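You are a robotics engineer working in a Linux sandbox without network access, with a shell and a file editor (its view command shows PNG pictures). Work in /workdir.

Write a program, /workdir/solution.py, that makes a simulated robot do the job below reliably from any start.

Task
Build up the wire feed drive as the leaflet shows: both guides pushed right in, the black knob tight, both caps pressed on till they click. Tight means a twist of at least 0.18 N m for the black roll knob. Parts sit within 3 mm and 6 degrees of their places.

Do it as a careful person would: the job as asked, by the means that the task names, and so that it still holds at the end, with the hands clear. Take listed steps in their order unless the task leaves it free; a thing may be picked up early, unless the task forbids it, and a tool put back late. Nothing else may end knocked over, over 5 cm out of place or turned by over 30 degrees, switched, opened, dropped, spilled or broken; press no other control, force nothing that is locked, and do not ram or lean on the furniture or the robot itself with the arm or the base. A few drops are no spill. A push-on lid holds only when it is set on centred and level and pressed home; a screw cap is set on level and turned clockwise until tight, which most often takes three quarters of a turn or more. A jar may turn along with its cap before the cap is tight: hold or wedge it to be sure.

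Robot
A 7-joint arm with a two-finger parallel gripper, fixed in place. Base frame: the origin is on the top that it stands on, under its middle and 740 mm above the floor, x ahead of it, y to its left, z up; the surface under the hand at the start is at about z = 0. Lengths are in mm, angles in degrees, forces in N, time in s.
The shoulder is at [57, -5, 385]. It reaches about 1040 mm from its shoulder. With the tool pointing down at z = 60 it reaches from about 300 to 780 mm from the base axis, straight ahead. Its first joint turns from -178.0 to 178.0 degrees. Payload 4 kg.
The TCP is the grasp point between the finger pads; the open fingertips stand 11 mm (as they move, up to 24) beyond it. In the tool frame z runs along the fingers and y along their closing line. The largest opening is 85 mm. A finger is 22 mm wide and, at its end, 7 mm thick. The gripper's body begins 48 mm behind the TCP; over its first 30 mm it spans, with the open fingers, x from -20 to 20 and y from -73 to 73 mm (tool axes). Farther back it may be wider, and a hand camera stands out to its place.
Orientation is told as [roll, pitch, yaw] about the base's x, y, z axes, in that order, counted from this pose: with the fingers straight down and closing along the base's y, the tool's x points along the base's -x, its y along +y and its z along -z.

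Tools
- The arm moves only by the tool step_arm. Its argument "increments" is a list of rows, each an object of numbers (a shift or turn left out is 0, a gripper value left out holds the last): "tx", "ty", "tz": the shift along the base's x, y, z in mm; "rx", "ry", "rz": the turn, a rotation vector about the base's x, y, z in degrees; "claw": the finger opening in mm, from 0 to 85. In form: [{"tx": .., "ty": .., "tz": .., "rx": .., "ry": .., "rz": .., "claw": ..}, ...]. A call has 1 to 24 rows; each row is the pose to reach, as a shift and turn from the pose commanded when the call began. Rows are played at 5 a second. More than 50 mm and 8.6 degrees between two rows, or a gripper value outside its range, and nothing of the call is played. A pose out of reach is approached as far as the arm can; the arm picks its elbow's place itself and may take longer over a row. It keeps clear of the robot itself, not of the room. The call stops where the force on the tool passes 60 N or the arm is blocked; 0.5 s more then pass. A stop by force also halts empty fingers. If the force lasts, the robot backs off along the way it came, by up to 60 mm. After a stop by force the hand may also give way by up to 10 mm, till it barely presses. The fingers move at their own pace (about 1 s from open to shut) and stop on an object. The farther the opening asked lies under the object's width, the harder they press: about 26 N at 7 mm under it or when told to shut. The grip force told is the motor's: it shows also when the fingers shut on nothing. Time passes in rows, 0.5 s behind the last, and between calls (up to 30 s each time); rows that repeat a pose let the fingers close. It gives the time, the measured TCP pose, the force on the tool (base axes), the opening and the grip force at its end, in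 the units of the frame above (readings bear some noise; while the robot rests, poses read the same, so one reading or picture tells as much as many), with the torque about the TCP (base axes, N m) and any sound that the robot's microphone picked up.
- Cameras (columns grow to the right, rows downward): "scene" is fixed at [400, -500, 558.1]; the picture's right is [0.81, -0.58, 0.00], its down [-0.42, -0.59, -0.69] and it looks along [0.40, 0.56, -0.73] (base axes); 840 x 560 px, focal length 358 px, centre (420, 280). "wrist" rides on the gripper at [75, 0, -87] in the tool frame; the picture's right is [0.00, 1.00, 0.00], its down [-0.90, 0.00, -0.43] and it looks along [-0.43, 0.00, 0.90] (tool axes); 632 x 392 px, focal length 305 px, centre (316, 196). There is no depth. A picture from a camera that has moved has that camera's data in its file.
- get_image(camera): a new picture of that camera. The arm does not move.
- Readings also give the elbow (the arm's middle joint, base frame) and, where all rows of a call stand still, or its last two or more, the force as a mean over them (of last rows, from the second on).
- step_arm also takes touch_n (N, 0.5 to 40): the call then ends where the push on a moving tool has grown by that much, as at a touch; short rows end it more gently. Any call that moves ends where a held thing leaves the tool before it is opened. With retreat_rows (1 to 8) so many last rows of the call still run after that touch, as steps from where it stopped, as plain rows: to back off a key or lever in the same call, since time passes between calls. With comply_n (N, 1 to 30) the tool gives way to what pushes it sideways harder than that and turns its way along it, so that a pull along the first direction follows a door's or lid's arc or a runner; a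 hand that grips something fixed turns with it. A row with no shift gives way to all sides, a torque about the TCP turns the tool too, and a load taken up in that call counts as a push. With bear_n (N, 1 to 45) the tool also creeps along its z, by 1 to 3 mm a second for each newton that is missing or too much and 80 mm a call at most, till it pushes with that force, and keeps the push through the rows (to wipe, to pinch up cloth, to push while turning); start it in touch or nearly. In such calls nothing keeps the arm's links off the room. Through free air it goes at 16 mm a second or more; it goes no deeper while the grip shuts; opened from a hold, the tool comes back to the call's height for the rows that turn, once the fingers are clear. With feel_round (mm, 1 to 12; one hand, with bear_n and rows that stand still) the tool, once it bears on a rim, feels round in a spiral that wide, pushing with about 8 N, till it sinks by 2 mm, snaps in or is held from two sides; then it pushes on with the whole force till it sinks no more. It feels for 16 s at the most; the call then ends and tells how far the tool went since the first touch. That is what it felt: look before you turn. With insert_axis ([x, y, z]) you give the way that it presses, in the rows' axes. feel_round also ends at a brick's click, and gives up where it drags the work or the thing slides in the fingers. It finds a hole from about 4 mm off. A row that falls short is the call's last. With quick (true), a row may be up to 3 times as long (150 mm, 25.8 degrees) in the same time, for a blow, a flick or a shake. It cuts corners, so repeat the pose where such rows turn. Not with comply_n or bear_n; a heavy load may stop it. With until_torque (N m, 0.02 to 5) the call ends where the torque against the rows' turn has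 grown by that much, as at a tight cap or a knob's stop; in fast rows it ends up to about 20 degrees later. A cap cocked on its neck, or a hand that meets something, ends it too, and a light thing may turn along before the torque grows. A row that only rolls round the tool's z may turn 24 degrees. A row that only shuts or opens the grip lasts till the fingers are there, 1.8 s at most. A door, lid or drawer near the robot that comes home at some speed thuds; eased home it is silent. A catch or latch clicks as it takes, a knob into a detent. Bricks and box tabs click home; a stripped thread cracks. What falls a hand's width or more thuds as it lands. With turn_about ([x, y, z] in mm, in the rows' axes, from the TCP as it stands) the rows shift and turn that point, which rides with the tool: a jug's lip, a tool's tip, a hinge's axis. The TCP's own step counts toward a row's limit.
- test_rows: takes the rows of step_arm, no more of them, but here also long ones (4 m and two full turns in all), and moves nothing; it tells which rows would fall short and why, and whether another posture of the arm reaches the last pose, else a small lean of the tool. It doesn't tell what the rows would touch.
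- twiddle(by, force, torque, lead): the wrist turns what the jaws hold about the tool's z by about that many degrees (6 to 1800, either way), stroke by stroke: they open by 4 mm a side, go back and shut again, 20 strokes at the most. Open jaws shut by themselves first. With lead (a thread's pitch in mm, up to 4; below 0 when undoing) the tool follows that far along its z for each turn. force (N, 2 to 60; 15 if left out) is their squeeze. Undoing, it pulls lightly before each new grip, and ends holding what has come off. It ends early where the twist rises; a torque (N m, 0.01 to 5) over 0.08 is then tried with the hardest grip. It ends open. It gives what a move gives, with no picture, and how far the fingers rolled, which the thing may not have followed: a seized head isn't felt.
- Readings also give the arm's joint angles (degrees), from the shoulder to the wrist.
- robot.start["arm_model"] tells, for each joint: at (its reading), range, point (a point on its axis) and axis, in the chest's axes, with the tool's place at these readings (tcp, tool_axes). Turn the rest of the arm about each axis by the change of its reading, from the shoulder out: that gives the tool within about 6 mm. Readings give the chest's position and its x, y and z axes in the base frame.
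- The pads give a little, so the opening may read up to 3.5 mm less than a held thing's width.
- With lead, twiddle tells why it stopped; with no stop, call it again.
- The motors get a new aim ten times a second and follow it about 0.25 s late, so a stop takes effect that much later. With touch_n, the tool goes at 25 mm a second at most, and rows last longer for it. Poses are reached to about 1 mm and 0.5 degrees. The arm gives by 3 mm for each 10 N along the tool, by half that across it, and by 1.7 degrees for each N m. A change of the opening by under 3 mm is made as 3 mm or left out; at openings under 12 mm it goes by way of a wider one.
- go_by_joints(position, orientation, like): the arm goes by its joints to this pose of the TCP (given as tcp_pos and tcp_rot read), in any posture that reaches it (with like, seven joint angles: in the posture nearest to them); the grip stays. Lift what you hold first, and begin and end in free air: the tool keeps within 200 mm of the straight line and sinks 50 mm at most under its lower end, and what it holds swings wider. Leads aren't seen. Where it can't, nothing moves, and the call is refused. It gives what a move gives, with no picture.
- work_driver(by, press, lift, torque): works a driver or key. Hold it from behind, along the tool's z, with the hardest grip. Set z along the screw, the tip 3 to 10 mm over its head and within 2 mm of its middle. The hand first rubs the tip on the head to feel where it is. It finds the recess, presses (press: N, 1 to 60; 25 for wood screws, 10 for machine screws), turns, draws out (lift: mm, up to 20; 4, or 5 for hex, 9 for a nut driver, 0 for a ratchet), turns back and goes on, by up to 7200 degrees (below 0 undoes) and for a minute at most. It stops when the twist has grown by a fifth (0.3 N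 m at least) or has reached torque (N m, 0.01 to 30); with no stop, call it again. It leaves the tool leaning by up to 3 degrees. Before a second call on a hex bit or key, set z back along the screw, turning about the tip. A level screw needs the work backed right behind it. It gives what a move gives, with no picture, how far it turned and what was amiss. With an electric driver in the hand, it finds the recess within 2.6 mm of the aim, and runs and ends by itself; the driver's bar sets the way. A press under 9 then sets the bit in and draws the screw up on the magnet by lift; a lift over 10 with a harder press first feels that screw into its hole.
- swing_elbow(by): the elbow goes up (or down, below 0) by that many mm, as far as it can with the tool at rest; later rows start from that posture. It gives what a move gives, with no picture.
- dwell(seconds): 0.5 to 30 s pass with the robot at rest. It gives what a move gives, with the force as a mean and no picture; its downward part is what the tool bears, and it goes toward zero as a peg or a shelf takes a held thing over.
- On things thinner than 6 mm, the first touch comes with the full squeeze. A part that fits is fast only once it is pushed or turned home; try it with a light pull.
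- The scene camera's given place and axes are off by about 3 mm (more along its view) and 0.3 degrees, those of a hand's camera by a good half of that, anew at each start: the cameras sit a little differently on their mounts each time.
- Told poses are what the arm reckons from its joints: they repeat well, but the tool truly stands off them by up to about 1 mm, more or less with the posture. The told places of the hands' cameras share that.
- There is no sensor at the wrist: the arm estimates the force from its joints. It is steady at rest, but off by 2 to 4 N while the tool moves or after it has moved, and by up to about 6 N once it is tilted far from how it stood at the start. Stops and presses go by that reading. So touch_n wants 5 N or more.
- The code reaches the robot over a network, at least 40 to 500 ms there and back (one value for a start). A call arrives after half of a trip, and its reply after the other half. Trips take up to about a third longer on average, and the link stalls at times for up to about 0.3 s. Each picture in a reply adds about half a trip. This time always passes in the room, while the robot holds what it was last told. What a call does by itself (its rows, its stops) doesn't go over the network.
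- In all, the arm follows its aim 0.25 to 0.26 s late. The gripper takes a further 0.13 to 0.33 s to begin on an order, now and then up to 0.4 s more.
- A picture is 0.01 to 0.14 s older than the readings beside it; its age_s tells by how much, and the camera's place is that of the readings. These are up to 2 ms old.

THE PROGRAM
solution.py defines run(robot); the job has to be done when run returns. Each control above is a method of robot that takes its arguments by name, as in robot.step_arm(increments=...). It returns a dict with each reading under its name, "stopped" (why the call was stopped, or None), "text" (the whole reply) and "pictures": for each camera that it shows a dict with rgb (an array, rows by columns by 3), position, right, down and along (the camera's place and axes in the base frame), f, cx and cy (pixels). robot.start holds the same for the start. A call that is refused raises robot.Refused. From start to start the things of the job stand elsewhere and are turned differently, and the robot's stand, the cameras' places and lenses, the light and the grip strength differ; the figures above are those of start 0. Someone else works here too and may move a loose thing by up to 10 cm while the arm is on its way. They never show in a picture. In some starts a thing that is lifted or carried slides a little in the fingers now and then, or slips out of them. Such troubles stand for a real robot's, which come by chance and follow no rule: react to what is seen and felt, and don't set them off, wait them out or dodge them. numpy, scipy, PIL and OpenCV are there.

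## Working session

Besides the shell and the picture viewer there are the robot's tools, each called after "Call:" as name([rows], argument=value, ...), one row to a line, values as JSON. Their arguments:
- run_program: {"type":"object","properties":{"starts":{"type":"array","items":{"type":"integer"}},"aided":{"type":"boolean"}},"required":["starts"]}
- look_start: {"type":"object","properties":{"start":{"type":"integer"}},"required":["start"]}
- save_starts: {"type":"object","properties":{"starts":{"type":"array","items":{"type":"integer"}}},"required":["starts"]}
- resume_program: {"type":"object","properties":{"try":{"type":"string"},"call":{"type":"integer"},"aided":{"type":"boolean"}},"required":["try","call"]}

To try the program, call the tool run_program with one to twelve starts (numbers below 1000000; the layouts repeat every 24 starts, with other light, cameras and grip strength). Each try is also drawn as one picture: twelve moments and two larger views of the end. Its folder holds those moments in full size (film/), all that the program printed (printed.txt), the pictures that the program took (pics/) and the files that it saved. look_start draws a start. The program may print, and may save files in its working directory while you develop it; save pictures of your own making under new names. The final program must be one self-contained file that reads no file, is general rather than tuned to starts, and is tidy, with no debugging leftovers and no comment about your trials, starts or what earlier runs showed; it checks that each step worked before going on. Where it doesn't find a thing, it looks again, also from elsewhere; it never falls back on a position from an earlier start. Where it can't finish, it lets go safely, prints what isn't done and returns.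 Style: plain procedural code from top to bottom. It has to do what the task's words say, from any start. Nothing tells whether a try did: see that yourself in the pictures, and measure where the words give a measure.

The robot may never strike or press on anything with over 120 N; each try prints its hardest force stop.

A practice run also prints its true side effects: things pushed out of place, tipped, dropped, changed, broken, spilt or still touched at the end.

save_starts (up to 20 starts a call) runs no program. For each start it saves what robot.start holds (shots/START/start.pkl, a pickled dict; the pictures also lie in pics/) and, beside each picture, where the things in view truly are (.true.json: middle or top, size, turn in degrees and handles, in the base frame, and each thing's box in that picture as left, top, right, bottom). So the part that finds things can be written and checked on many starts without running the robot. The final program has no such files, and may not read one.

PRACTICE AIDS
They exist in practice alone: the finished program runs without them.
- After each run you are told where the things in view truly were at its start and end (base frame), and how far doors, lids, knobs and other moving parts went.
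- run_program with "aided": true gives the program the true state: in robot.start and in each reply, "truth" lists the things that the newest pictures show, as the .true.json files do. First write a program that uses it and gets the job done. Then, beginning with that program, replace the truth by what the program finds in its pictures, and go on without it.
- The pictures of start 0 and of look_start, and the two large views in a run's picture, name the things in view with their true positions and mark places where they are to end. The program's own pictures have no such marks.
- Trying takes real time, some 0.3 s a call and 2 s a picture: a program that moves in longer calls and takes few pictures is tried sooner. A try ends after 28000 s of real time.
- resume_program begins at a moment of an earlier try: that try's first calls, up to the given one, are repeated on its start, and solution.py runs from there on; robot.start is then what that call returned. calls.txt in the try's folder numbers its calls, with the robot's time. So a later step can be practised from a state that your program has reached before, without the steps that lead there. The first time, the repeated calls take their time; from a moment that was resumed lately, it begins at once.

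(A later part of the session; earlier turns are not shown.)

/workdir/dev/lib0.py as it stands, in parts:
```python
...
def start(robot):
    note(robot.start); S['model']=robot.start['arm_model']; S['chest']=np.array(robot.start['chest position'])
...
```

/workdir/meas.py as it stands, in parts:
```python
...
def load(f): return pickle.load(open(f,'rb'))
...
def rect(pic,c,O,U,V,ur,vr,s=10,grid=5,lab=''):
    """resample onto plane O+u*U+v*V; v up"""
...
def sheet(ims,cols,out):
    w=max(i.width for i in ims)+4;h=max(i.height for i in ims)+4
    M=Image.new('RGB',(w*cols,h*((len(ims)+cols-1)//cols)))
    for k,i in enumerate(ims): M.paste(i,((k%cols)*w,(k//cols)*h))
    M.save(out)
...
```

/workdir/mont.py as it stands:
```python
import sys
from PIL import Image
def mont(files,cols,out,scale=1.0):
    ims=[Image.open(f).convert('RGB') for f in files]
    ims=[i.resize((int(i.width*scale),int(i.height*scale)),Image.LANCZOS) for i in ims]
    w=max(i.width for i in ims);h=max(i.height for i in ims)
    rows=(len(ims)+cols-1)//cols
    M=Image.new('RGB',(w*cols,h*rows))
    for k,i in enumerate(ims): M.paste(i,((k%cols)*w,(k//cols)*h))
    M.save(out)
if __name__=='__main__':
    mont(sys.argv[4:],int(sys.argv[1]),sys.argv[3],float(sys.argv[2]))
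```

View /workdir/v/a.png

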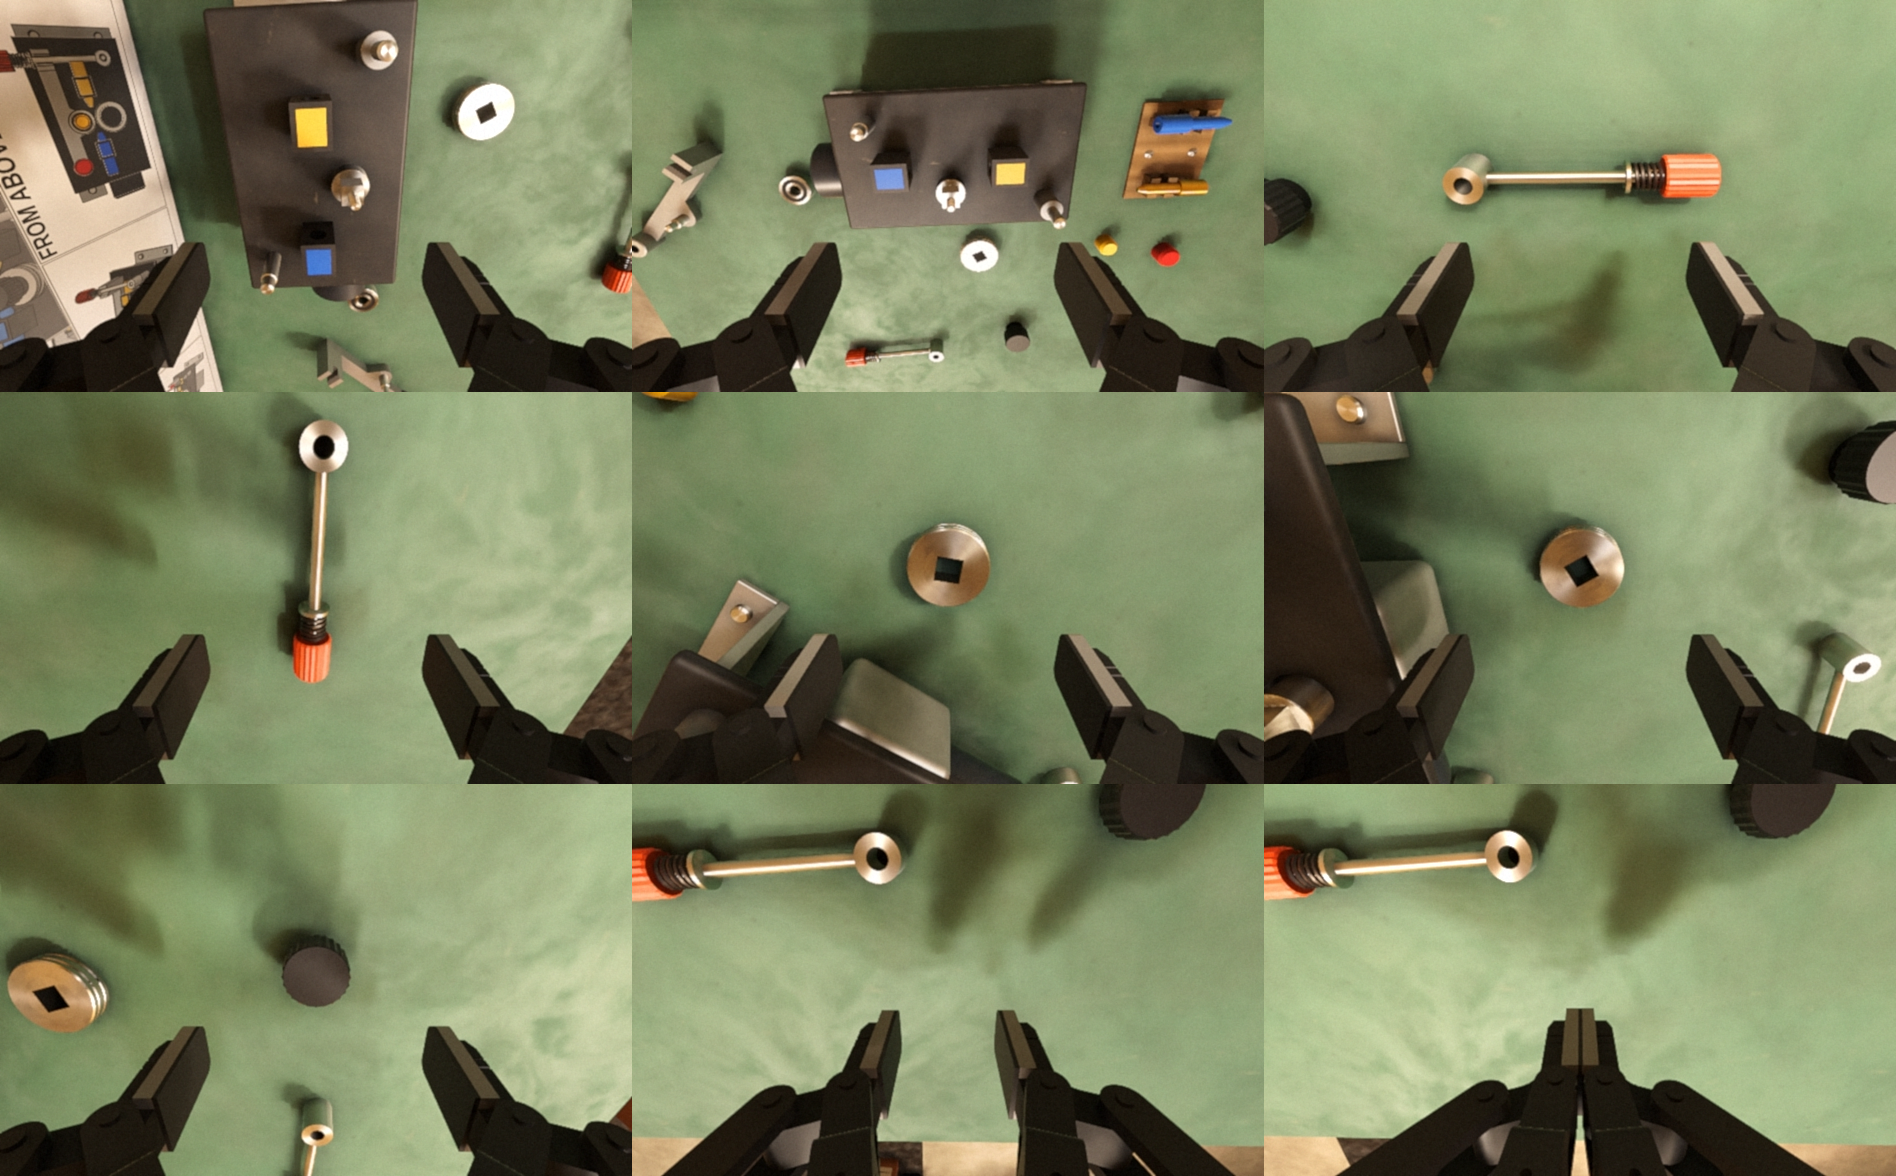

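View /workdir/v/b.png

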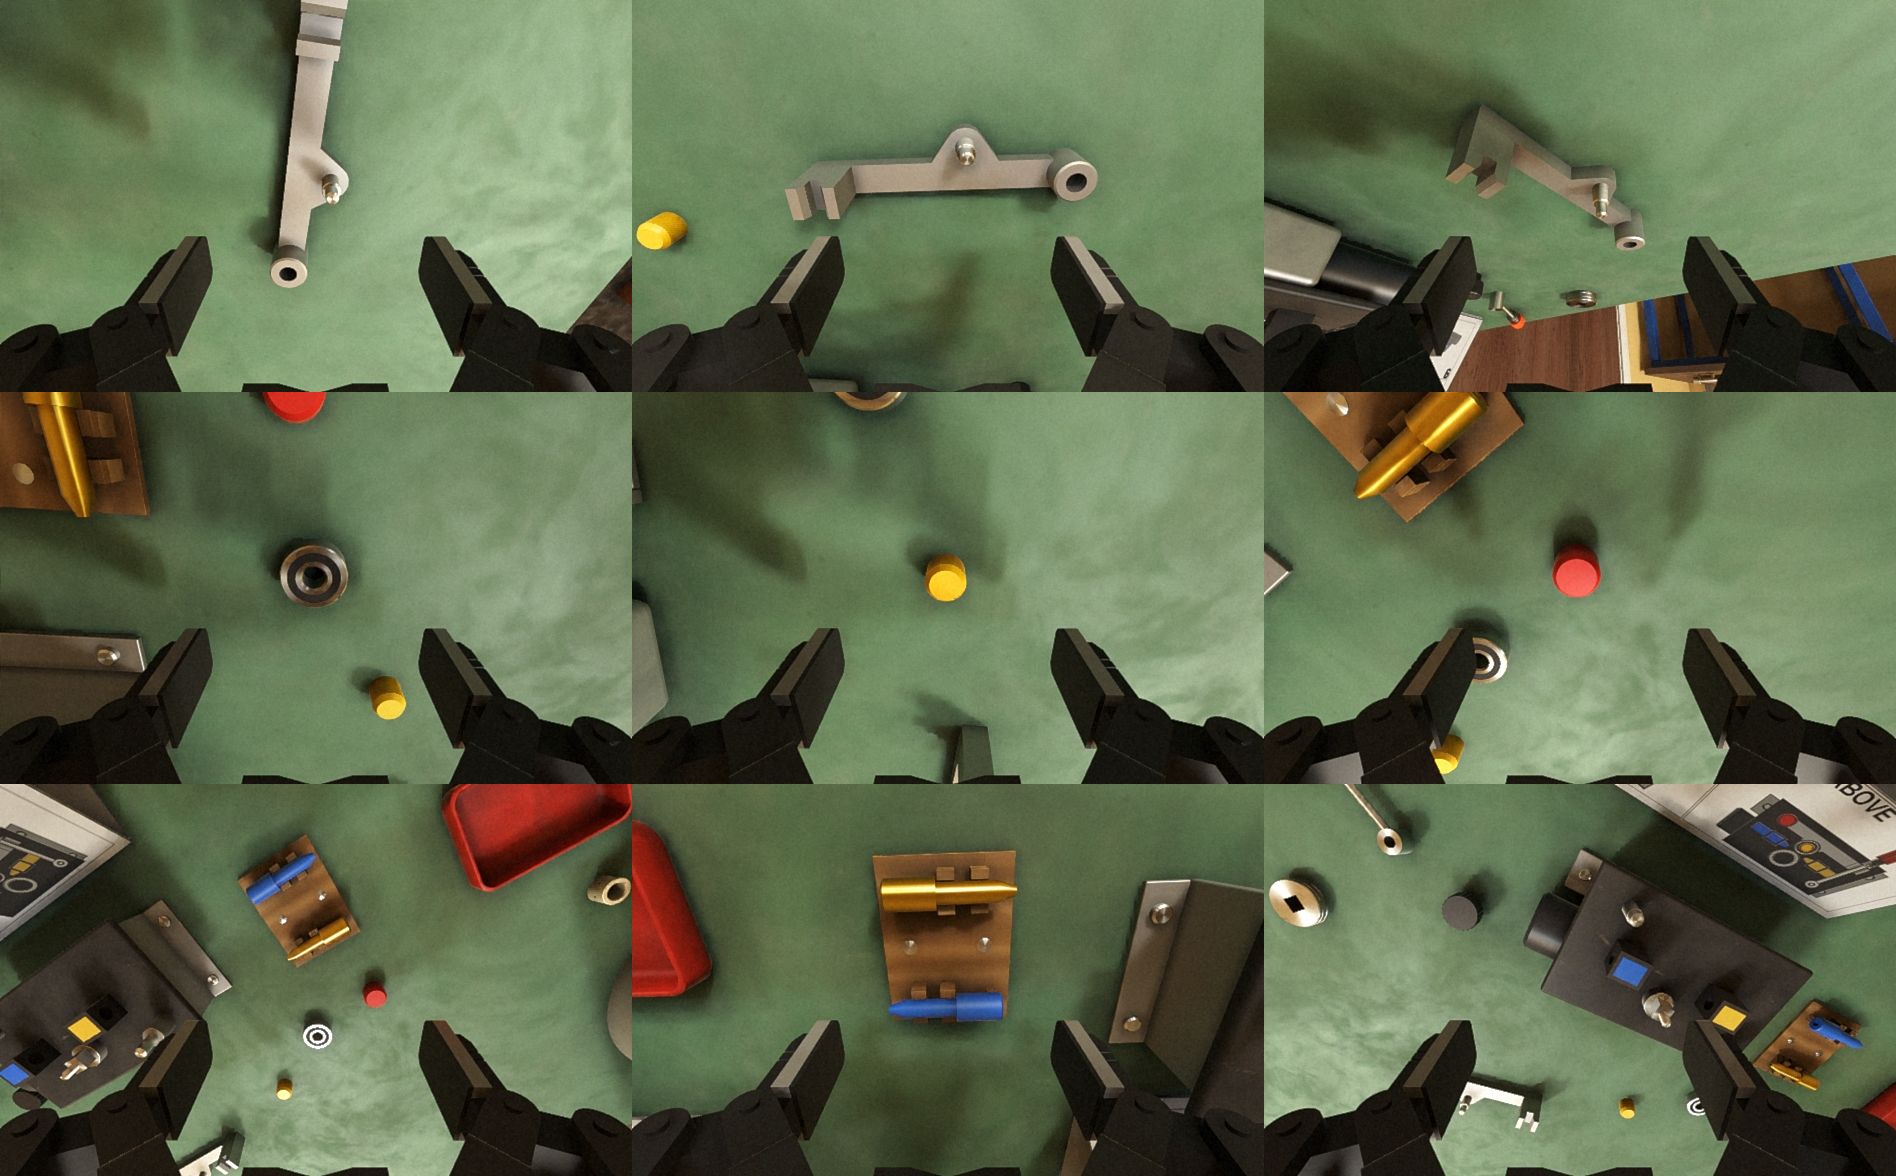

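```bash
cd /workdir && cat > m6.py <<'E'
from meas import *
ims=[]
for i in (19,9,17,4):
    s=load(f'shots/{i}/start.pkl'); pic=s['pictures']['wrist']
    for z in (100,0):
        ims.append(rect(pic,np.zeros(6),[0,0,z],[1,0,0],[0,1,0],(-100,300),(-200,200),s=1.1,grid=50,lab=f'{i} z{z}'))
sheet(ims,4,'v/a.png')
for i in range(24):
    s=load(f'shots/{i}/start.pkl'); print(i,s['tcp_pos'],s['tcp_rot'],s['joint angles'],s['chest position'])
print(s['arm_model'])
E
python m6.py
```

```text
0 [492.4, 67.0, 304.0] [0.0, 0.0, 0.0] [-28.2, 35.8, -59.0, 95.6, 32.8, 67.7, 141.0] [0.0, 0.0, 384.9]
1 [414.6, -351.4, 331.1] [0.0, 0.0, 0.0] [-42.1, 29.1, 4.5, 81.7, -2.3, 69.3, -133.2] [-0.0, 0.0, 384.6]
2 [498.4, 332.7, 328.9] [0.0, -0.1, 0.2] [31.4, 36.7, -10.8, 69.6, 6.7, 74.2, 138.3] [0.0, 0.0, 384.7]
3 [536.4, 86.4, 309.5] [0.0, 0.0, 0.0] [-21.4, 39.9, -55.7, 85.7, 33.8, 72.4, 141.6] [-0.0, -0.1, 384.7]
4 [-4.3, 445.2, 285.3] [0.0, 0.0, 0.0] [92.0, 26.4, -8.8, 96.2, 4.6, 57.7, 77.7] [-0.1, -0.1, 385.0]
5 [539.1, -66.9, 358.4] [0.0, 0.0, 0.0] [20.6, 30.6, 47.1, 82.9, -22.5, 76.3, -152.2] [0.2, 0.1, 384.8]
6 [527.1, -140.0, 387.0] [0.0, 0.0, -0.1] [11.5, 29.9, 47.5, 78.4, -21.8, 81.1, -144.6] [0.0, 0.1, 384.9]
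7 [452.3, 301.5, 350.0] [0.0, 0.0, 0.0] [31.0, 28.3, -10.3, 80.1, 5.1, 72.0, 138.3] [0.3, -0.1, 384.8]
8 [50.4, 457.0, 348.1] [0.0, 0.0, 0.0] [87.6, 23.2, -4.9, 88.2, 2.1, 68.7, 87.1] [0.1, -0.1, 384.8]
9 [-26.0, 459.0, 352.1] [0.0, 0.0, 0.1] [96.9, 24.3, -5.2, 85.8, 2.3, 70.0, 77.5] [0.0, 0.1, 384.7]
10 [357.3, 316.4, 370.7] [0.1, 0.0, 0.0] [43.4, 19.1, -4.4, 90.0, 1.5, 70.9, 131.9] [-0.0, -0.0, 384.8]
11 [-28.3, 498.5, 316.7] [0.0, 0.0, 0.0] [95.7, 31.1, -6.8, 81.4, 3.8, 67.6, 77.0] [0.1, 0.1, 384.8]
12 [538.3, 75.3, 374.6] [0.0, 0.0, 0.0] [-21.7, 35.3, -54.8, 78.2, 28.6, 80.8, 147.6] [0.2, -0.1, 384.9]
13 [170.3, 427.2, 326.9] [0.0, 0.0, 0.0] [71.4, 22.4, -5.5, 93.7, 2.3, 64.0, 102.5] [-0.1, -0.1, 384.7]
14 [540.5, 56.6, 287.1] [0.0, 0.0, -0.1] [-26.3, 43.0, -58.6, 88.0, 38.0, 70.8, 141.6] [-0.0, -0.1, 385.0]
15 [334.2, -315.6, 387.7] [0.1, 0.0, 0.1] [-47.7, 16.2, 2.0, 90.7, -0.6, 73.1, -130.1] [-0.1, -0.1, 384.8]
16 [87.9, 446.0, 282.3] [-0.1, 0.1, 0.1] [79.1, 26.5, -10.3, 96.9, 5.4, 57.2, 88.9] [0.0, -0.1, 384.9]
17 [12.4, 459.4, 353.2] [-0.1, 0.0, 0.0] [91.4, 23.7, -6.4, 86.6, 2.7, 70.0, 81.8] [-0.1, 0.1, 384.5]
18 [316.9, 333.5, 370.4] [0.0, 0.0, 0.1] [48.9, 17.4, -4.5, 92.4, 1.4, 70.1, 126.4] [-0.0, 0.1, 384.9]
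19 [-76.2, 452.9, 359.1] [0.0, 0.0, 0.0] [97.5, 25.4, -13.8, 83.5, 6.2, 71.8, 68.1] [0.1, 0.0, 384.7]
20 [387.7, 381.0, 322.5] [0.0, 0.0, 0.1] [41.9, 30.8, -11.7, 81.5, 6.4, 68.4, 125.7] [-0.2, -0.1, 384.8]
21 [476.9, 234.1, 291.9] [0.0, 0.0, 0.1] [13.1, 31.3, -25.1, 89.5, 14.4, 62.4, 138.4] [-0.2, 0.1, 384.8]
22 [540.5, -57.7, 359.9] [0.0, 0.0, 0.0] [22.9, 31.1, 49.4, 82.7, -23.7, 77.0, -152.3] [0.2, 0.1, 385.0]
23 [365.9, -224.7, 287.4] [0.0, 0.0, -0.1] [-20.8, 18.0, 20.1, 109.7, -7.6, 53.6, -135.5] [0.1, -0.1, 384.7]
{'at': [-20.81, 18.01, 20.09, 109.67, -7.59, 53.59, -135.52], 'range': [[-175.0, 175.0], [-126.0, 126.0], [-175.0, 175.0], [2.0, 145.0], [-175.0, 175.0], [-117.0, 117.0], [-175.0, 175.0]], 'point': [[60.0, 0.0, -128.3], [58.1, -5.0, 0.0], [116.6, -34.1, 200.1], [181.5, -52.3, 399.5], [305.2, -165.1, 275.1], [366.1, -224.7, 212.3], [366.2, -224.6, 44.8]], 'axis': [[0.0, 0.0, 1.0], [0.3553, 0.9347, 0.0], [-0.2889, 0.1098, -0.951], [0.6391, 0.7617, -0.1062], [-0.5739, 0.5643, 0.5935], [0.7012, 0.713, 0.0001], [-0.0001, -0.0001, 1.0]], 'slides': [False, False, False, False, False, False, False], 'tcp': [366.2, -224.6, -97.2], 'tool_axes': [[-1.0, 0.0008, -0.0001], [0.0008, 1.0, 0.0001], [0.0001, 0.0001, -1.0]]}
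```

View /workdir/v/a.png

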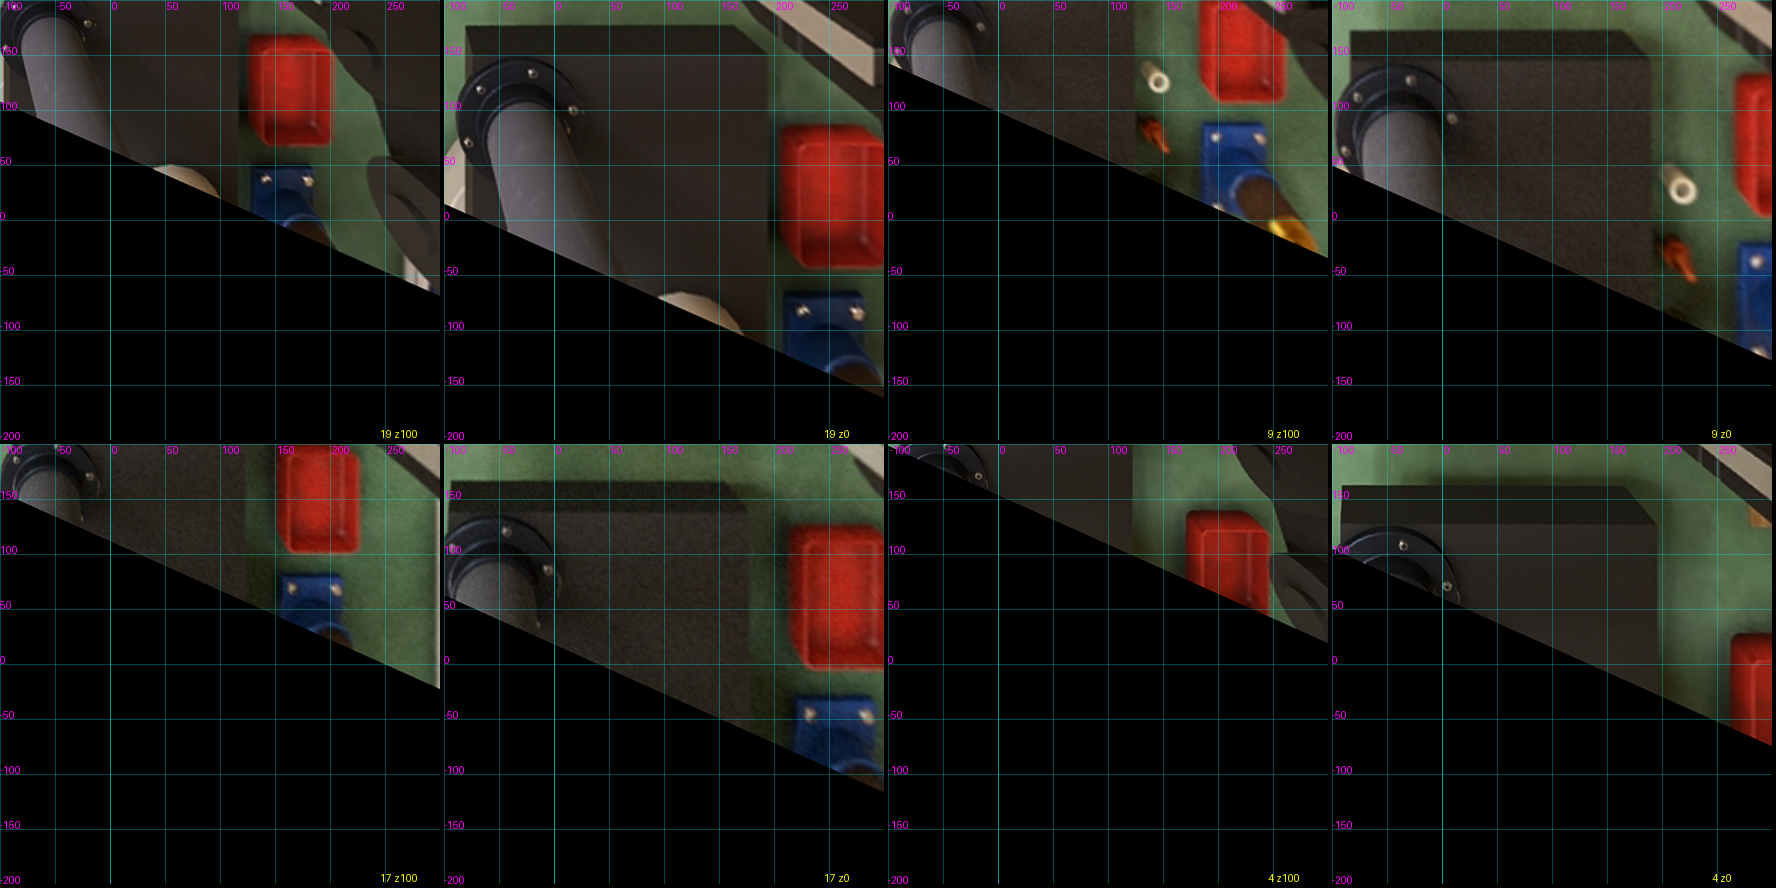

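```bash
cd /workdir && python mont.py 4 0.55 v/a.png shots/{0,1,2,3,4,5,6,7,8,9,10,11,12,13,14,15,16,17,18,19,20,21,22,23}/pics/000_scene.png
```

```text
(no output)
```

View /workdir/v/a.png

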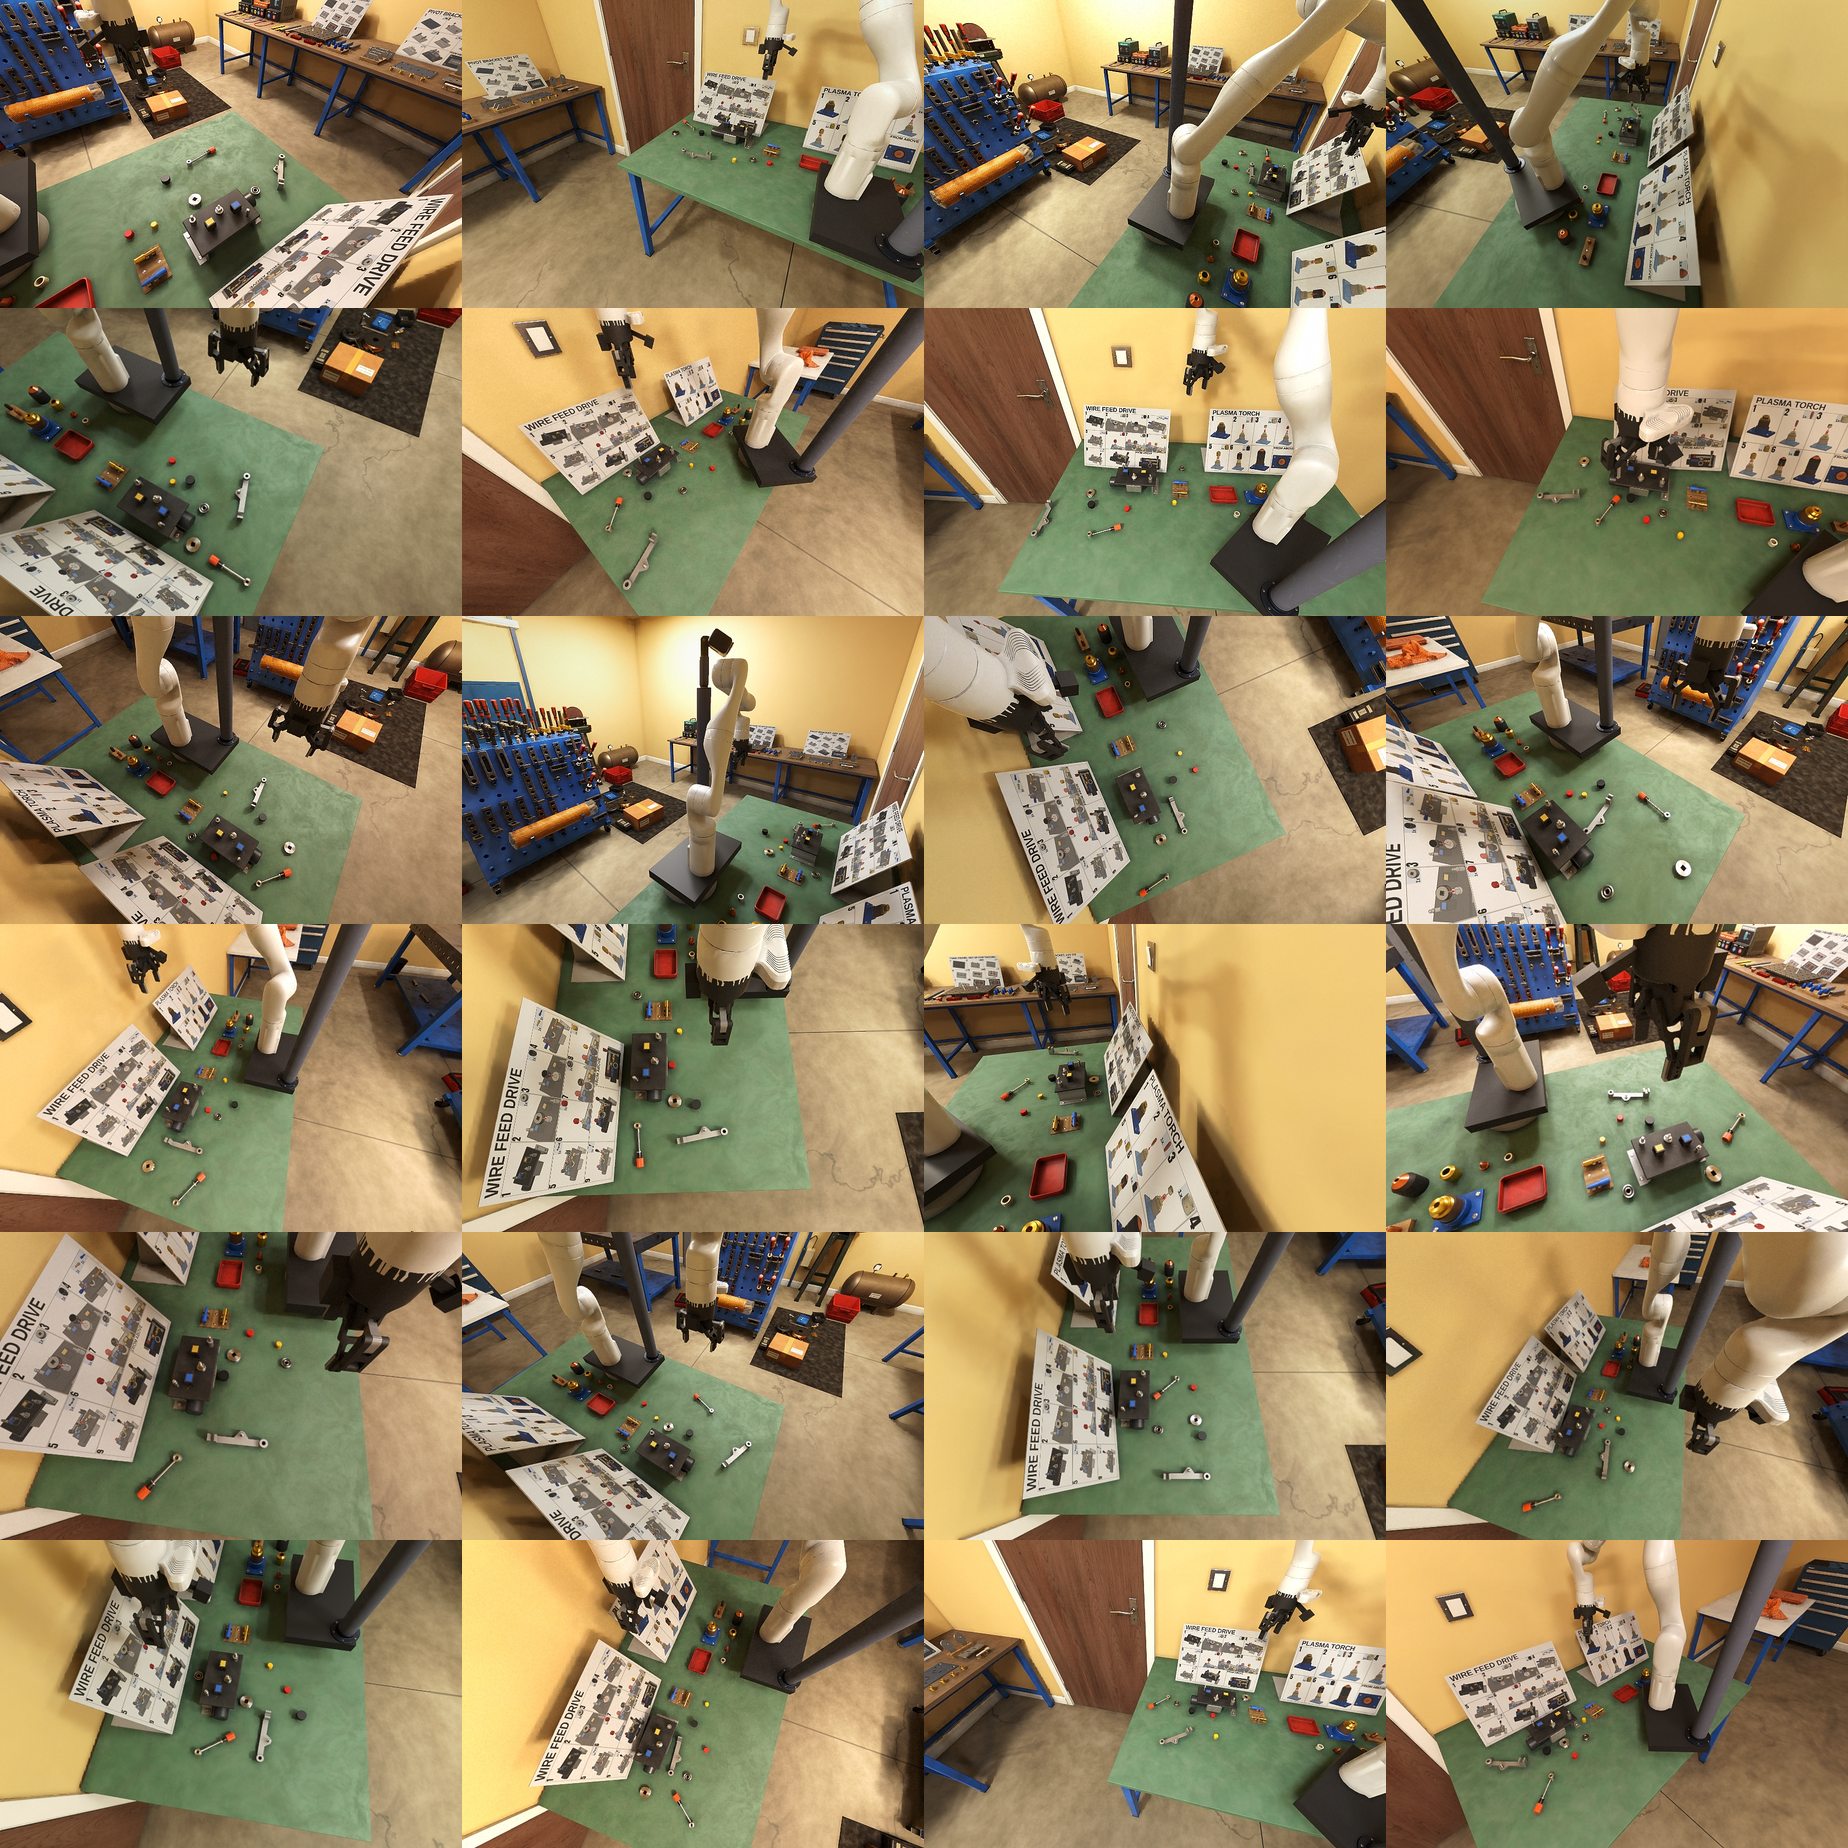

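```bash
mkdir -p /workdir/src && cd /workdir && cat > src/10_model.py <<'E'
"""Builds up the wire feed drive as its leaflet shows, guided by the wrist camera.

Lengths are in mm, angles in degrees, poses are 4 x 4 matrices.  The housing's frame has its origin
on the table midway between the two labels, x from the blue to the yellow one, y toward the leaflet.
"""
from functools import lru_cache
from itertools import product
from types import SimpleNamespace

import cv2
import numpy as np
from numpy.linalg import inv, norm
from scipy.optimize import least_squares
from scipy.spatial.transform import Rotation

job = SimpleNamespace()  # the robot, and all that has been found out so far


# ---------------------------------------------------------------- geometry

def shift(x=0.0, y=0.0, z=0.0):
    pose = np.eye(4)
    pose[:3, 3] = x, y, z
    return pose


def spin(x=0.0, y=0.0, z=0.0):
    """The pose that turns by this rotation vector."""
    pose = np.eye(4)
    pose[:3, :3] = cv2.Rodrigues(np.radians([x, y, z], dtype=float))[0]
    return pose


def place(pose, points):
    return np.asarray(points, float) @ pose[:3, :3].T + pose[:3, 3]


def turn_between(start, end):
    """The rotation vector, in the base's axes, that leads from one pose to another."""
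    return Rotation.from_matrix(end[:3, :3] @ start[:3, :3].T).as_rotvec(degrees=True)


def heading(pose):
    return np.degrees(np.arctan2(pose[1, 0], pose[0, 0]))


def wrap(angle, period=360):
    return (angle + period / 2) % period - period / 2


def box(x0, x1, y0, y1, z0, z1):
    """A solid: its middle, its half sizes and the radius that rounds it in x and y."""
    return ((x0 + x1) / 2, (y0 + y1) / 2, (z0 + z1) / 2, (x1 - x0) / 2, (y1 - y0) / 2, (z1 - z0) / 2, 0)


def post(x, y, radius, z0, z1):
    return (x, y, (z0 + z1) / 2, 0, 0, (z1 - z0) / 2, radius)


def distance(points, solids):
    """How far each point is outside the nearest solid."""
    solids = np.array(solids, float)
    out = np.abs(points[:, None] - solids[:, :3]) - solids[:, 3:6]
    flat = norm(np.maximum(out[..., :2], 0), axis=2) + np.minimum(out[..., :2].max(2), 0) - solids[:, 6]
    up = out[..., 2]
    return (np.hypot(np.maximum(flat, 0), np.maximum(up, 0)) + np.minimum(np.maximum(flat, up), 0)).min(1)


def skin(solid, spacing):
    """Points on the surface of a solid."""
    middle, half, radius = np.array(solid[:3]), np.array(solid[3:6], float), solid[6]
    half[:2] += radius
    ticks = [np.linspace(-1, 1, 1 + int(np.ceil(2 * size / spacing))) for size in half]
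    grid = np.array(list(product(*ticks)))
    grid = grid[np.abs(grid).max(1) > 0.999]
    if radius:
        grid[:, :2] /= np.maximum(norm(grid[:, :2], axis=1, keepdims=True), 1)
    return middle + grid * half


# ---------------------------------------------------------------- the hand and the things

DOWN = np.diag([-1.0, 1.0, -1.0, 1.0])  # the tool with its fingers straight down
FIRST_AXIS = np.array([60.0, 0.0])
STAND = [box(-110, 130, -130, 220, 0, 105), post(-55, 175, 45, 0, 1200)]

HOUSING = [
    box(-84, 94, -54, 52, 0, 63), box(-112, -80, -48, 4, 0, 52), box(-29, 29, -66, -50, 0, 54),
    box(90, 113, -54, 52, 0, 8), box(-103, -80, -54, 52, 0, 8),
    box(-52, -28, -10, 10, 0, 90), box(28, 52, -10, 10, 0, 90),
    post(0, -20.5, 11, 0, 72.5), post(0, -20.5, 8.5, 0, 84), post(0, -20.5, 3, 0, 97),
    post(-55, 32, 5, 0, 96), post(72, -32, 8, 0, 84), post(72, -32, 4, 0, 103),
    box(168, 244, -67, 27, 0, 11),
]
GUIDE = [box(-24, 0, -7.5, 7.5, -7.5, 7.5), box(0, 28, -5, 5, -5, 5), box(28, 36, -3.5, 3.5, -3.5, 3.5)]
SOLIDS = {
    "drive roll": [post(0, 0, 20, 0, 12)],
    "black knob": [post(0, 0, 15, 0, 24)],
    "blue guide": GUIDE,
    "brass guide": GUIDE,
    "pressure arm": [post(0, 0, 11, 0, 24), box(0, 138, -8, 8, 0, 10), post(55, -12, 14, 0, 10),
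                     post(55, -16.5, 5, 0, 32), box(116, 138, -8, 8, 0, 39)],
    "red cap": [post(0, 0, 11, 0, 16)],
    "pressure roller": [post(0, 0, 15, 0, 12)],
    "yellow cap": [post(0, 0, 9, 0, 16)],
    "tensioner": [post(0, 0, 9, 0, 20), box(0, 74, -3, 3, 7, 13), box(74, 116, -10, 10, 0, 20)],
}
SEATS = {
    "drive roll": shift(0, -20.5, 72.5),
    "black knob": shift(0, -20.5, 84.5),
    "blue guide": shift(-52, 0, 78.5),
    "brass guide": shift(52, 0, 78.5) @ spin(z=180),
    "pressure arm": shift(-55, 32, 62.5),
    "red cap": shift(-55, 32, 86.5),
    "pressure roller": shift(0, 15.5, 72.5),
    "yellow cap": shift(0, 15.5, 84.5),
    "tensioner": shift(72, -32, 84) @ spin(z=90),
}


def fingertip(opening):
    """How far the fingertips stand beyond the TCP."""
    return np.interp(opening, [0, 20, 40, 60, 85], [24.2, 24.3, 22.3, 19.0, 11.0])


def hand_solids(opening):
    """The fingers and the rest of the hand, in the tool's frame."""
    half, tip = opening / 2, fingertip(opening)
    fingers, rest = [], [post(0, 0, 40, -330, -48), box(-20, 20, -75, 75, -90, -34),
                         box(-55, -30, -17, 17, -120, -82), box(30, 100, -16, 16, -116, -83),
                         box(35, 85, -45, 45, -170, -138)]
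    for side in (1, -1):
        fingers.append(box(-11, 11, *sorted((side * half, side * (half + 7))), tip - 38, tip))
        fingers.append(box(-7, 7, *sorted((side * half, side * (half + 13.5))), tip - 46, tip - 6))
        rest.append(box(-20, 20, *sorted((side * half, side * (half + 31))), tip - 70, tip - 44))
    return fingers, rest


@lru_cache(None)
def hand_points(opening):
    fingers, rest = hand_solids(opening)
    return np.vstack([skin(solid, 3.5) for solid in fingers] + [skin(solid, 14) for solid in rest])


def part_points(name):
    return np.vstack([skin(solid, 6) for solid in SOLIDS[name]])


def clearance(points, without=None):
    """The least distance of these points from everything known on the table but the part named."""
    things = [(np.eye(4), STAND)]
    if job.housing is not None:
        leaflet = job.housing @ shift(y=job.leaflet_foot)
        things += [(job.housing, HOUSING + [box(320, 900, -150, 150, 0, 130)]),
                   (leaflet @ spin(x=-27), [box(-900, 900, 0, 200, -100, 305)]),
                   (leaflet, [box(-900, 900, 150, 900, 0, 2000)])]
    least = min(distance(place(inv(pose), points), solids).min() for pose, solids in things)
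    low = points[points[:, 2] < 150]
    for name, pose in job.parts.items():
        if name != without and len(low):
            least = min(least, distance(place(inv(pose), low), SOLIDS[name]).min())
    return least


E
cat > src/20_motion.py <<'E'
# ---------------------------------------------------------------- moving the arm

def forward(joints):
    """The tool's pose at these joint angles, with a point and the direction of each joint's axis."""
    model = job.robot.start["arm_model"]
    chain, points, axes = shift(*job.robot.start["chest position"]), [], []
    for point, axis, angle in zip(np.array(model["point"]), np.array(model["axis"]), joints - model["at"]):
        points.append(place(chain, point))
        axes.append(chain[:3, :3] @ axis)
        chain = chain @ shift(*point) @ spin(*axis * angle) @ shift(*-point)
    tool = shift(*model["tcp"])
    tool[:3, :3] = np.transpose(model["tool_axes"])
    return chain @ tool, np.array(points), np.array(axes)


def bearing(point):
    """The direction in which the arm reaches for a point."""
    return np.degrees(np.arctan2(*(point[:2] - FIRST_AXIS)[::-1]))


def solve(pose, elbow):
    """The joint angles for a pose with the third joint set, or None if they are near a limit."""
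    reach = bearing(place(pose, [0, 0, -310]))
    joints = np.array([reach + 0.5 * elbow, 45, elbow, 85, 0, 50, heading(pose) - reach])
    free = [0, 1, 3, 4, 5, 6]
    for _ in range(30):
        tool, points, axes = forward(joints)
        miss = np.r_[pose[:3, 3] - tool[:3, 3], 300 * np.radians(turn_between(tool, pose))]
        if norm(miss) < 0.5:
            joints = wrap(joints)
            inside = np.all(np.abs(joints) < [165, 115, 165, 139, 165, 110, 163]) and joints[3] > 20
            return joints if inside else None
        slope = np.r_[np.cross(axes, tool[:3, 3] - points).T, 300 * axes.T][:, free]
        step = np.degrees(slope.T @ np.linalg.solve(slope @ slope.T + 100 * np.eye(6), miss))
        joints[free] += step * min(1, 20 / np.abs(step).max())
    return None


def posture(*poses):
    """The joint angles for the first pose, with an elbow that also suits the others; or None."""
    if any(norm(place(pose, [0, 0, -310]) - [*FIRST_AXIS, 385]) > 730 for pose in poses):
        return None
    for elbow in (0, -25, 25, -50, 50):
        joints = [solve(pose, elbow) for pose in poses]
        if all(each is not None and abs(each[6] - joints[0][6]) < 90 for each in joints):
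            return joints[0]
    return None


def note(reply):
    """Keeps the readings of a reply."""
    job.reply = reply
    job.tool = shift(*reply["tcp_pos"])
    job.tool[:3, :3] = Rotation.from_euler("xyz", reply["tcp_rot"], degrees=True).as_matrix()
    job.tool = job.tool @ DOWN
    job.opening = reply["grip_width"]
    return reply


def move(pose, claw=None, step=40, rest=1, **options):
    """Takes the tool straight to a pose, in rows of the given length."""
    way, turn = pose[:3, 3] - job.aim[:3, 3], turn_between(job.aim, pose)
    count = int(np.clip(np.ceil(max(norm(way) / step, norm(turn) / 6)), 1, 24 - rest))
    rows = []
    for share in list(np.arange(1, count + 1) / count) + [1] * rest:
        rows.append(dict(zip(("tx", "ty", "tz", "rx", "ry", "rz"), map(float, np.r_[way, turn] * share))))
        if claw is not None:
            rows[-1]["claw"] = float(claw)
    reply = note(job.robot.step_arm(increments=rows, **options))
    followed = not reply["stopped"] and "bear_n" not in options and norm(job.tool[:3, 3] - pose[:3, 3]) < 3
    job.aim = pose if followed else job.tool
    return reply


def set_claw(opening):
    move(job.aim, claw=opening, rest=2)


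def swept_clearance(joints):
    """How free the hand and what it holds are at these joint angles."""
    points = hand_points(round(job.opening))[::3]
    if job.held:
        points = np.vstack([points, place(job.in_hand, part_points(job.held))])
    points = place(forward(joints)[0], points)
    return min(clearance(points, job.held), points[:, 2].min())


def route(goal):
    """Postures that lead to the goal through free air, raised as far as that takes."""
    start = np.array(job.reply["joint angles"], float)
    wanted = min(30, swept_clearance(start) - 4, swept_clearance(goal) - 4)
    best = (-np.inf, None)
    for lift in (0, 7, 14, 22, 32):
        raised = np.array([0, -lift, 0, 0, 0, lift, 0])
        stops = [start, start + raised, goal + raised, goal] if lift else [start, goal]
        free = min(swept_clearance(joints) for a, b in zip(stops, stops[1:])
                   for joints in np.linspace(a, b, 3 + int(np.abs((b - a) * [3, 4, 2, 3, 2, 2, 1]).max() / 15)))
        if free >= wanted:
            return stops[1:]
        best = max(best, (free, stops[1:]), key=lambda entry: entry[0])
    if best[0] < min(wanted, 5):
        raise RuntimeError("no free way for the arm")
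    return best[1]


def travel(pose, *then):
    """Takes the tool to a pose by way of free air, in a posture that suits the poses to follow."""
    goal = posture(pose, *then)
    if goal is None:
        raise RuntimeError("a pose is out of reach")
    stops = route(goal)
    for joints, target in zip(stops, [forward(joints)[0] for joints in stops[:-1]] + [pose]):
        angles = Rotation.from_matrix((target @ DOWN)[:3, :3]).as_euler("xyz", degrees=True)
        reply = note(job.robot.go_by_joints(position=target[:3, 3].tolist(), orientation=angles.tolist(),
                                            like=joints.tolist()))
        arrived = norm(job.tool[:3, 3] - target[:3, 3]) < 3 and norm(turn_between(job.tool, target)) < 2
        job.aim = target if arrived else job.tool
        if reply["stopped"] and not arrived:
            raise RuntimeError(f"the arm was stopped on its way: {reply['stopped']}")


E
cat > dev/aid.py <<'E'
import pickle, time
SHORT={'square-bored drive roll':'drive roll','pressure arm':'pressure arm','pressure roller':'pressure roller','blue inlet guide':'blue guide','brass outlet guide':'brass guide','orange-knobbed tensioner':'tensioner','black roll knob':'black knob','red pivot cap':'red cap','yellow axle cap':'yellow cap'}
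def true_poses(things):
    out={}
    for t in things or []:
        n=SHORT.get(t['name'])
        if not n: continue
        c=np.array(t['centre'],float); P=shift(*c)@spin(z=t['yaw'])
        h=t['size'][2]/2
        if n=='pressure arm': P=P@shift(-64.5,7.3,-19.5)
        elif n=='tensioner': P=P@spin(z=90)@shift(-53.3,0,-10)
        elif n=='blue guide': P=P@spin(z=90)@shift(-6,0,0)
        elif n=='brass guide': P=P@spin(z=90)@shift(-6,0,0)
        else: P=P@shift(z=-h)
        out[n]=P
    return out
def brief(tag=''):
    r=job.reply
    loc=place(inv(job.housing),job.tool[:3,3]).round(1) if job.housing is not None else ''
    print(f"{tag:14s} t{r['clock']} H{loc} F{r['force']} M{r['moment']} w{r['grip_width']}/{r['grip_force']} q{np.round(r['joint angles']).astype(int).tolist()} stop={r['stopped']}", {k:v for k,v in r.items() if k not in ('stopped','text','clock','tcp_pos','tcp_rot','force','moment','grip_width','grip_force','joint angles','elbow','chest position','chest axes','truth','pictures','taken')} or '')
def snap(name):
    r=job.robot.get_image(camera='wrist'); pic=r['pictures']['wrist']
    pickle.dump(dict(pic=pic,truth=r.get('truth'),tool=job.tool,opening=job.opening,housing=job.housing,parts=dict(job.parts),held=job.held,in_hand=job.in_hand),open(name+'.pkl','wb'))
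    return r
def begin(robot):
    job.robot=robot; job.housing=None; job.parts={}; job.held=None; job.in_hand=None; job.leaflet_foot=45
    note(robot.start); job.aim=job.tool
E
python - <<'E'
import json
for i in (4,8):
  for f in ('scene',):
    for t in json.load(open(f'/workdir/shots/{i}/pics/000_{f}.true.json'))['things']: print(i,t)
E
```

```text
4 {'name': 'square-bored drive roll', 'centre': [376.0, 513.0, 6.0], 'size': [40.0, 40.0, 12.0], 'yaw': 107.0, 'tilt': 0, 'foot_top_z': [0.0, 12.0], 'box': [338, 417, 365, 444]}
4 {'name': 'pressure arm', 'centre': [183.0, 566.0, 20.0], 'size': [149.0, 37.0, 39.0], 'yaw': 18.0, 'tilt': 0, 'foot_top_z': [0.0, 39.0], 'box': [428, 300, 455, 388]}
4 {'name': 'pressure roller', 'centre': [272.0, 485.0, 6.0], 'size': [30.0, 30.0, 12.0], 'yaw': -33.0, 'tilt': 0, 'foot_top_z': [0.0, 12.0], 'box': [362, 355, 381, 374]}
4 {'name': 'blue inlet guide', 'centre': [355.0, 163.0, 18.0], 'size': [15.0, 15.0, 60.0], 'yaw': -180.0, 'tilt': 90, 'foot_top_z': [11.0, 26.0], 'box': [174, 307, 204, 327]}
4 {'name': 'brass outlet guide', 'centre': [295.0, 167.0, 18.0], 'size': [15.0, 15.0, 60.0], 'yaw': 0.0, 'tilt': 90, 'foot_top_z': [11.0, 26.0], 'box': [197, 279, 227, 298]}
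4 {'name': 'orange-knobbed tensioner', 'centre': [385.0, 637.0, 10.0], 'size': [20.0, 125.0, 20.0], 'yaw': 178.0, 'tilt': 0, 'foot_top_z': [0.0, 20.0], 'box': [379, 449, 456, 505]}
4 {'name': 'black roll knob', 'centre': [217.0, 401.0, 12.0], 'size': [30.0, 30.0, 24.0], 'yaw': 121.0, 'tilt': 0, 'foot_top_z': [0.0, 24.0], 'box': [337, 304, 355, 323]}
4 {'name': 'red pivot cap', 'centre': [186.0, 307.0, 8.0], 'size': [22.0, 22.0, 16.0], 'yaw': 128.0, 'tilt': 0, 'foot_top_z': [0.0, 16.0], 'box': [307, 271, 320, 285]}
4 {'name': 'yellow axle cap', 'centre': [247.0, 353.0, 8.0], 'size': [18.0, 18.0, 16.0], 'yaw': 3.0, 'tilt': 0, 'foot_top_z': [0.0, 16.0], 'box': [309, 311, 321, 323]}
8 {'name': 'square-bored drive roll', 'centre': [187.0, 606.0, 6.0], 'size': [40.0, 40.0, 12.0], 'yaw': 92.0, 'tilt': 0, 'foot_top_z': [0.0, 12.0], 'box': [515, 410, 537, 433]}
8 {'name': 'pressure arm', 'centre': [59.0, 402.0, 20.0], 'size': [149.0, 37.0, 39.0], 'yaw': 9.0, 'tilt': 0, 'foot_top_z': [0.0, 39.0], 'box': [455, 294, 485, 353]}
8 {'name': 'pressure roller', 'centre': [350.0, 287.0, 6.0], 'size': [30.0, 30.0, 12.0], 'yaw': -144.0, 'tilt': 0, 'foot_top_z': [0.0, 12.0], 'box': [342, 393, 357, 409]}
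8 {'name': 'blue inlet guide', 'centre': [305.0, 213.0, 18.0], 'size': [15.0, 15.0, 60.0], 'yaw': -180.0, 'tilt': 90, 'foot_top_z': [11.0, 26.0], 'box': [324, 354, 348, 373]}
8 {'name': 'brass outlet guide', 'centre': [245.0, 217.0, 18.0], 'size': [15.0, 15.0, 60.0], 'yaw': 0.0, 'tilt': 90, 'foot_top_z': [11.0, 26.0], 'box': [342, 332, 366, 349]}
8 {'name': 'orange-knobbed tensioner', 'centre': [304.0, 599.0, 10.0], 'size': [20.0, 125.0, 20.0], 'yaw': 51.0, 'tilt': 0, 'foot_top_z': [0.0, 20.0], 'box': [464, 459, 530, 492]}
8 {'name': 'black roll knob', 'centre': [144.0, 473.0, 12.0], 'size': [30.0, 30.0, 24.0], 'yaw': -63.0, 'tilt': 0, 'foot_top_z': [0.0, 24.0], 'box': [470, 358, 485, 374]}
8 {'name': 'red pivot cap', 'centre': [360.0, 396.0, 8.0], 'size': [22.0, 22.0, 16.0], 'yaw': -150.0, 'tilt': 0, 'foot_top_z': [0.0, 16.0], 'box': [383, 431, 395, 444]}
8 {'name': 'yellow axle cap', 'centre': [136.0, 291.0, 8.0], 'size': [18.0, 18.0, 16.0], 'yaw': -122.0, 'tilt': 0, 'foot_top_z': [0.0, 16.0], 'box': [406, 318, 413, 327]}
```

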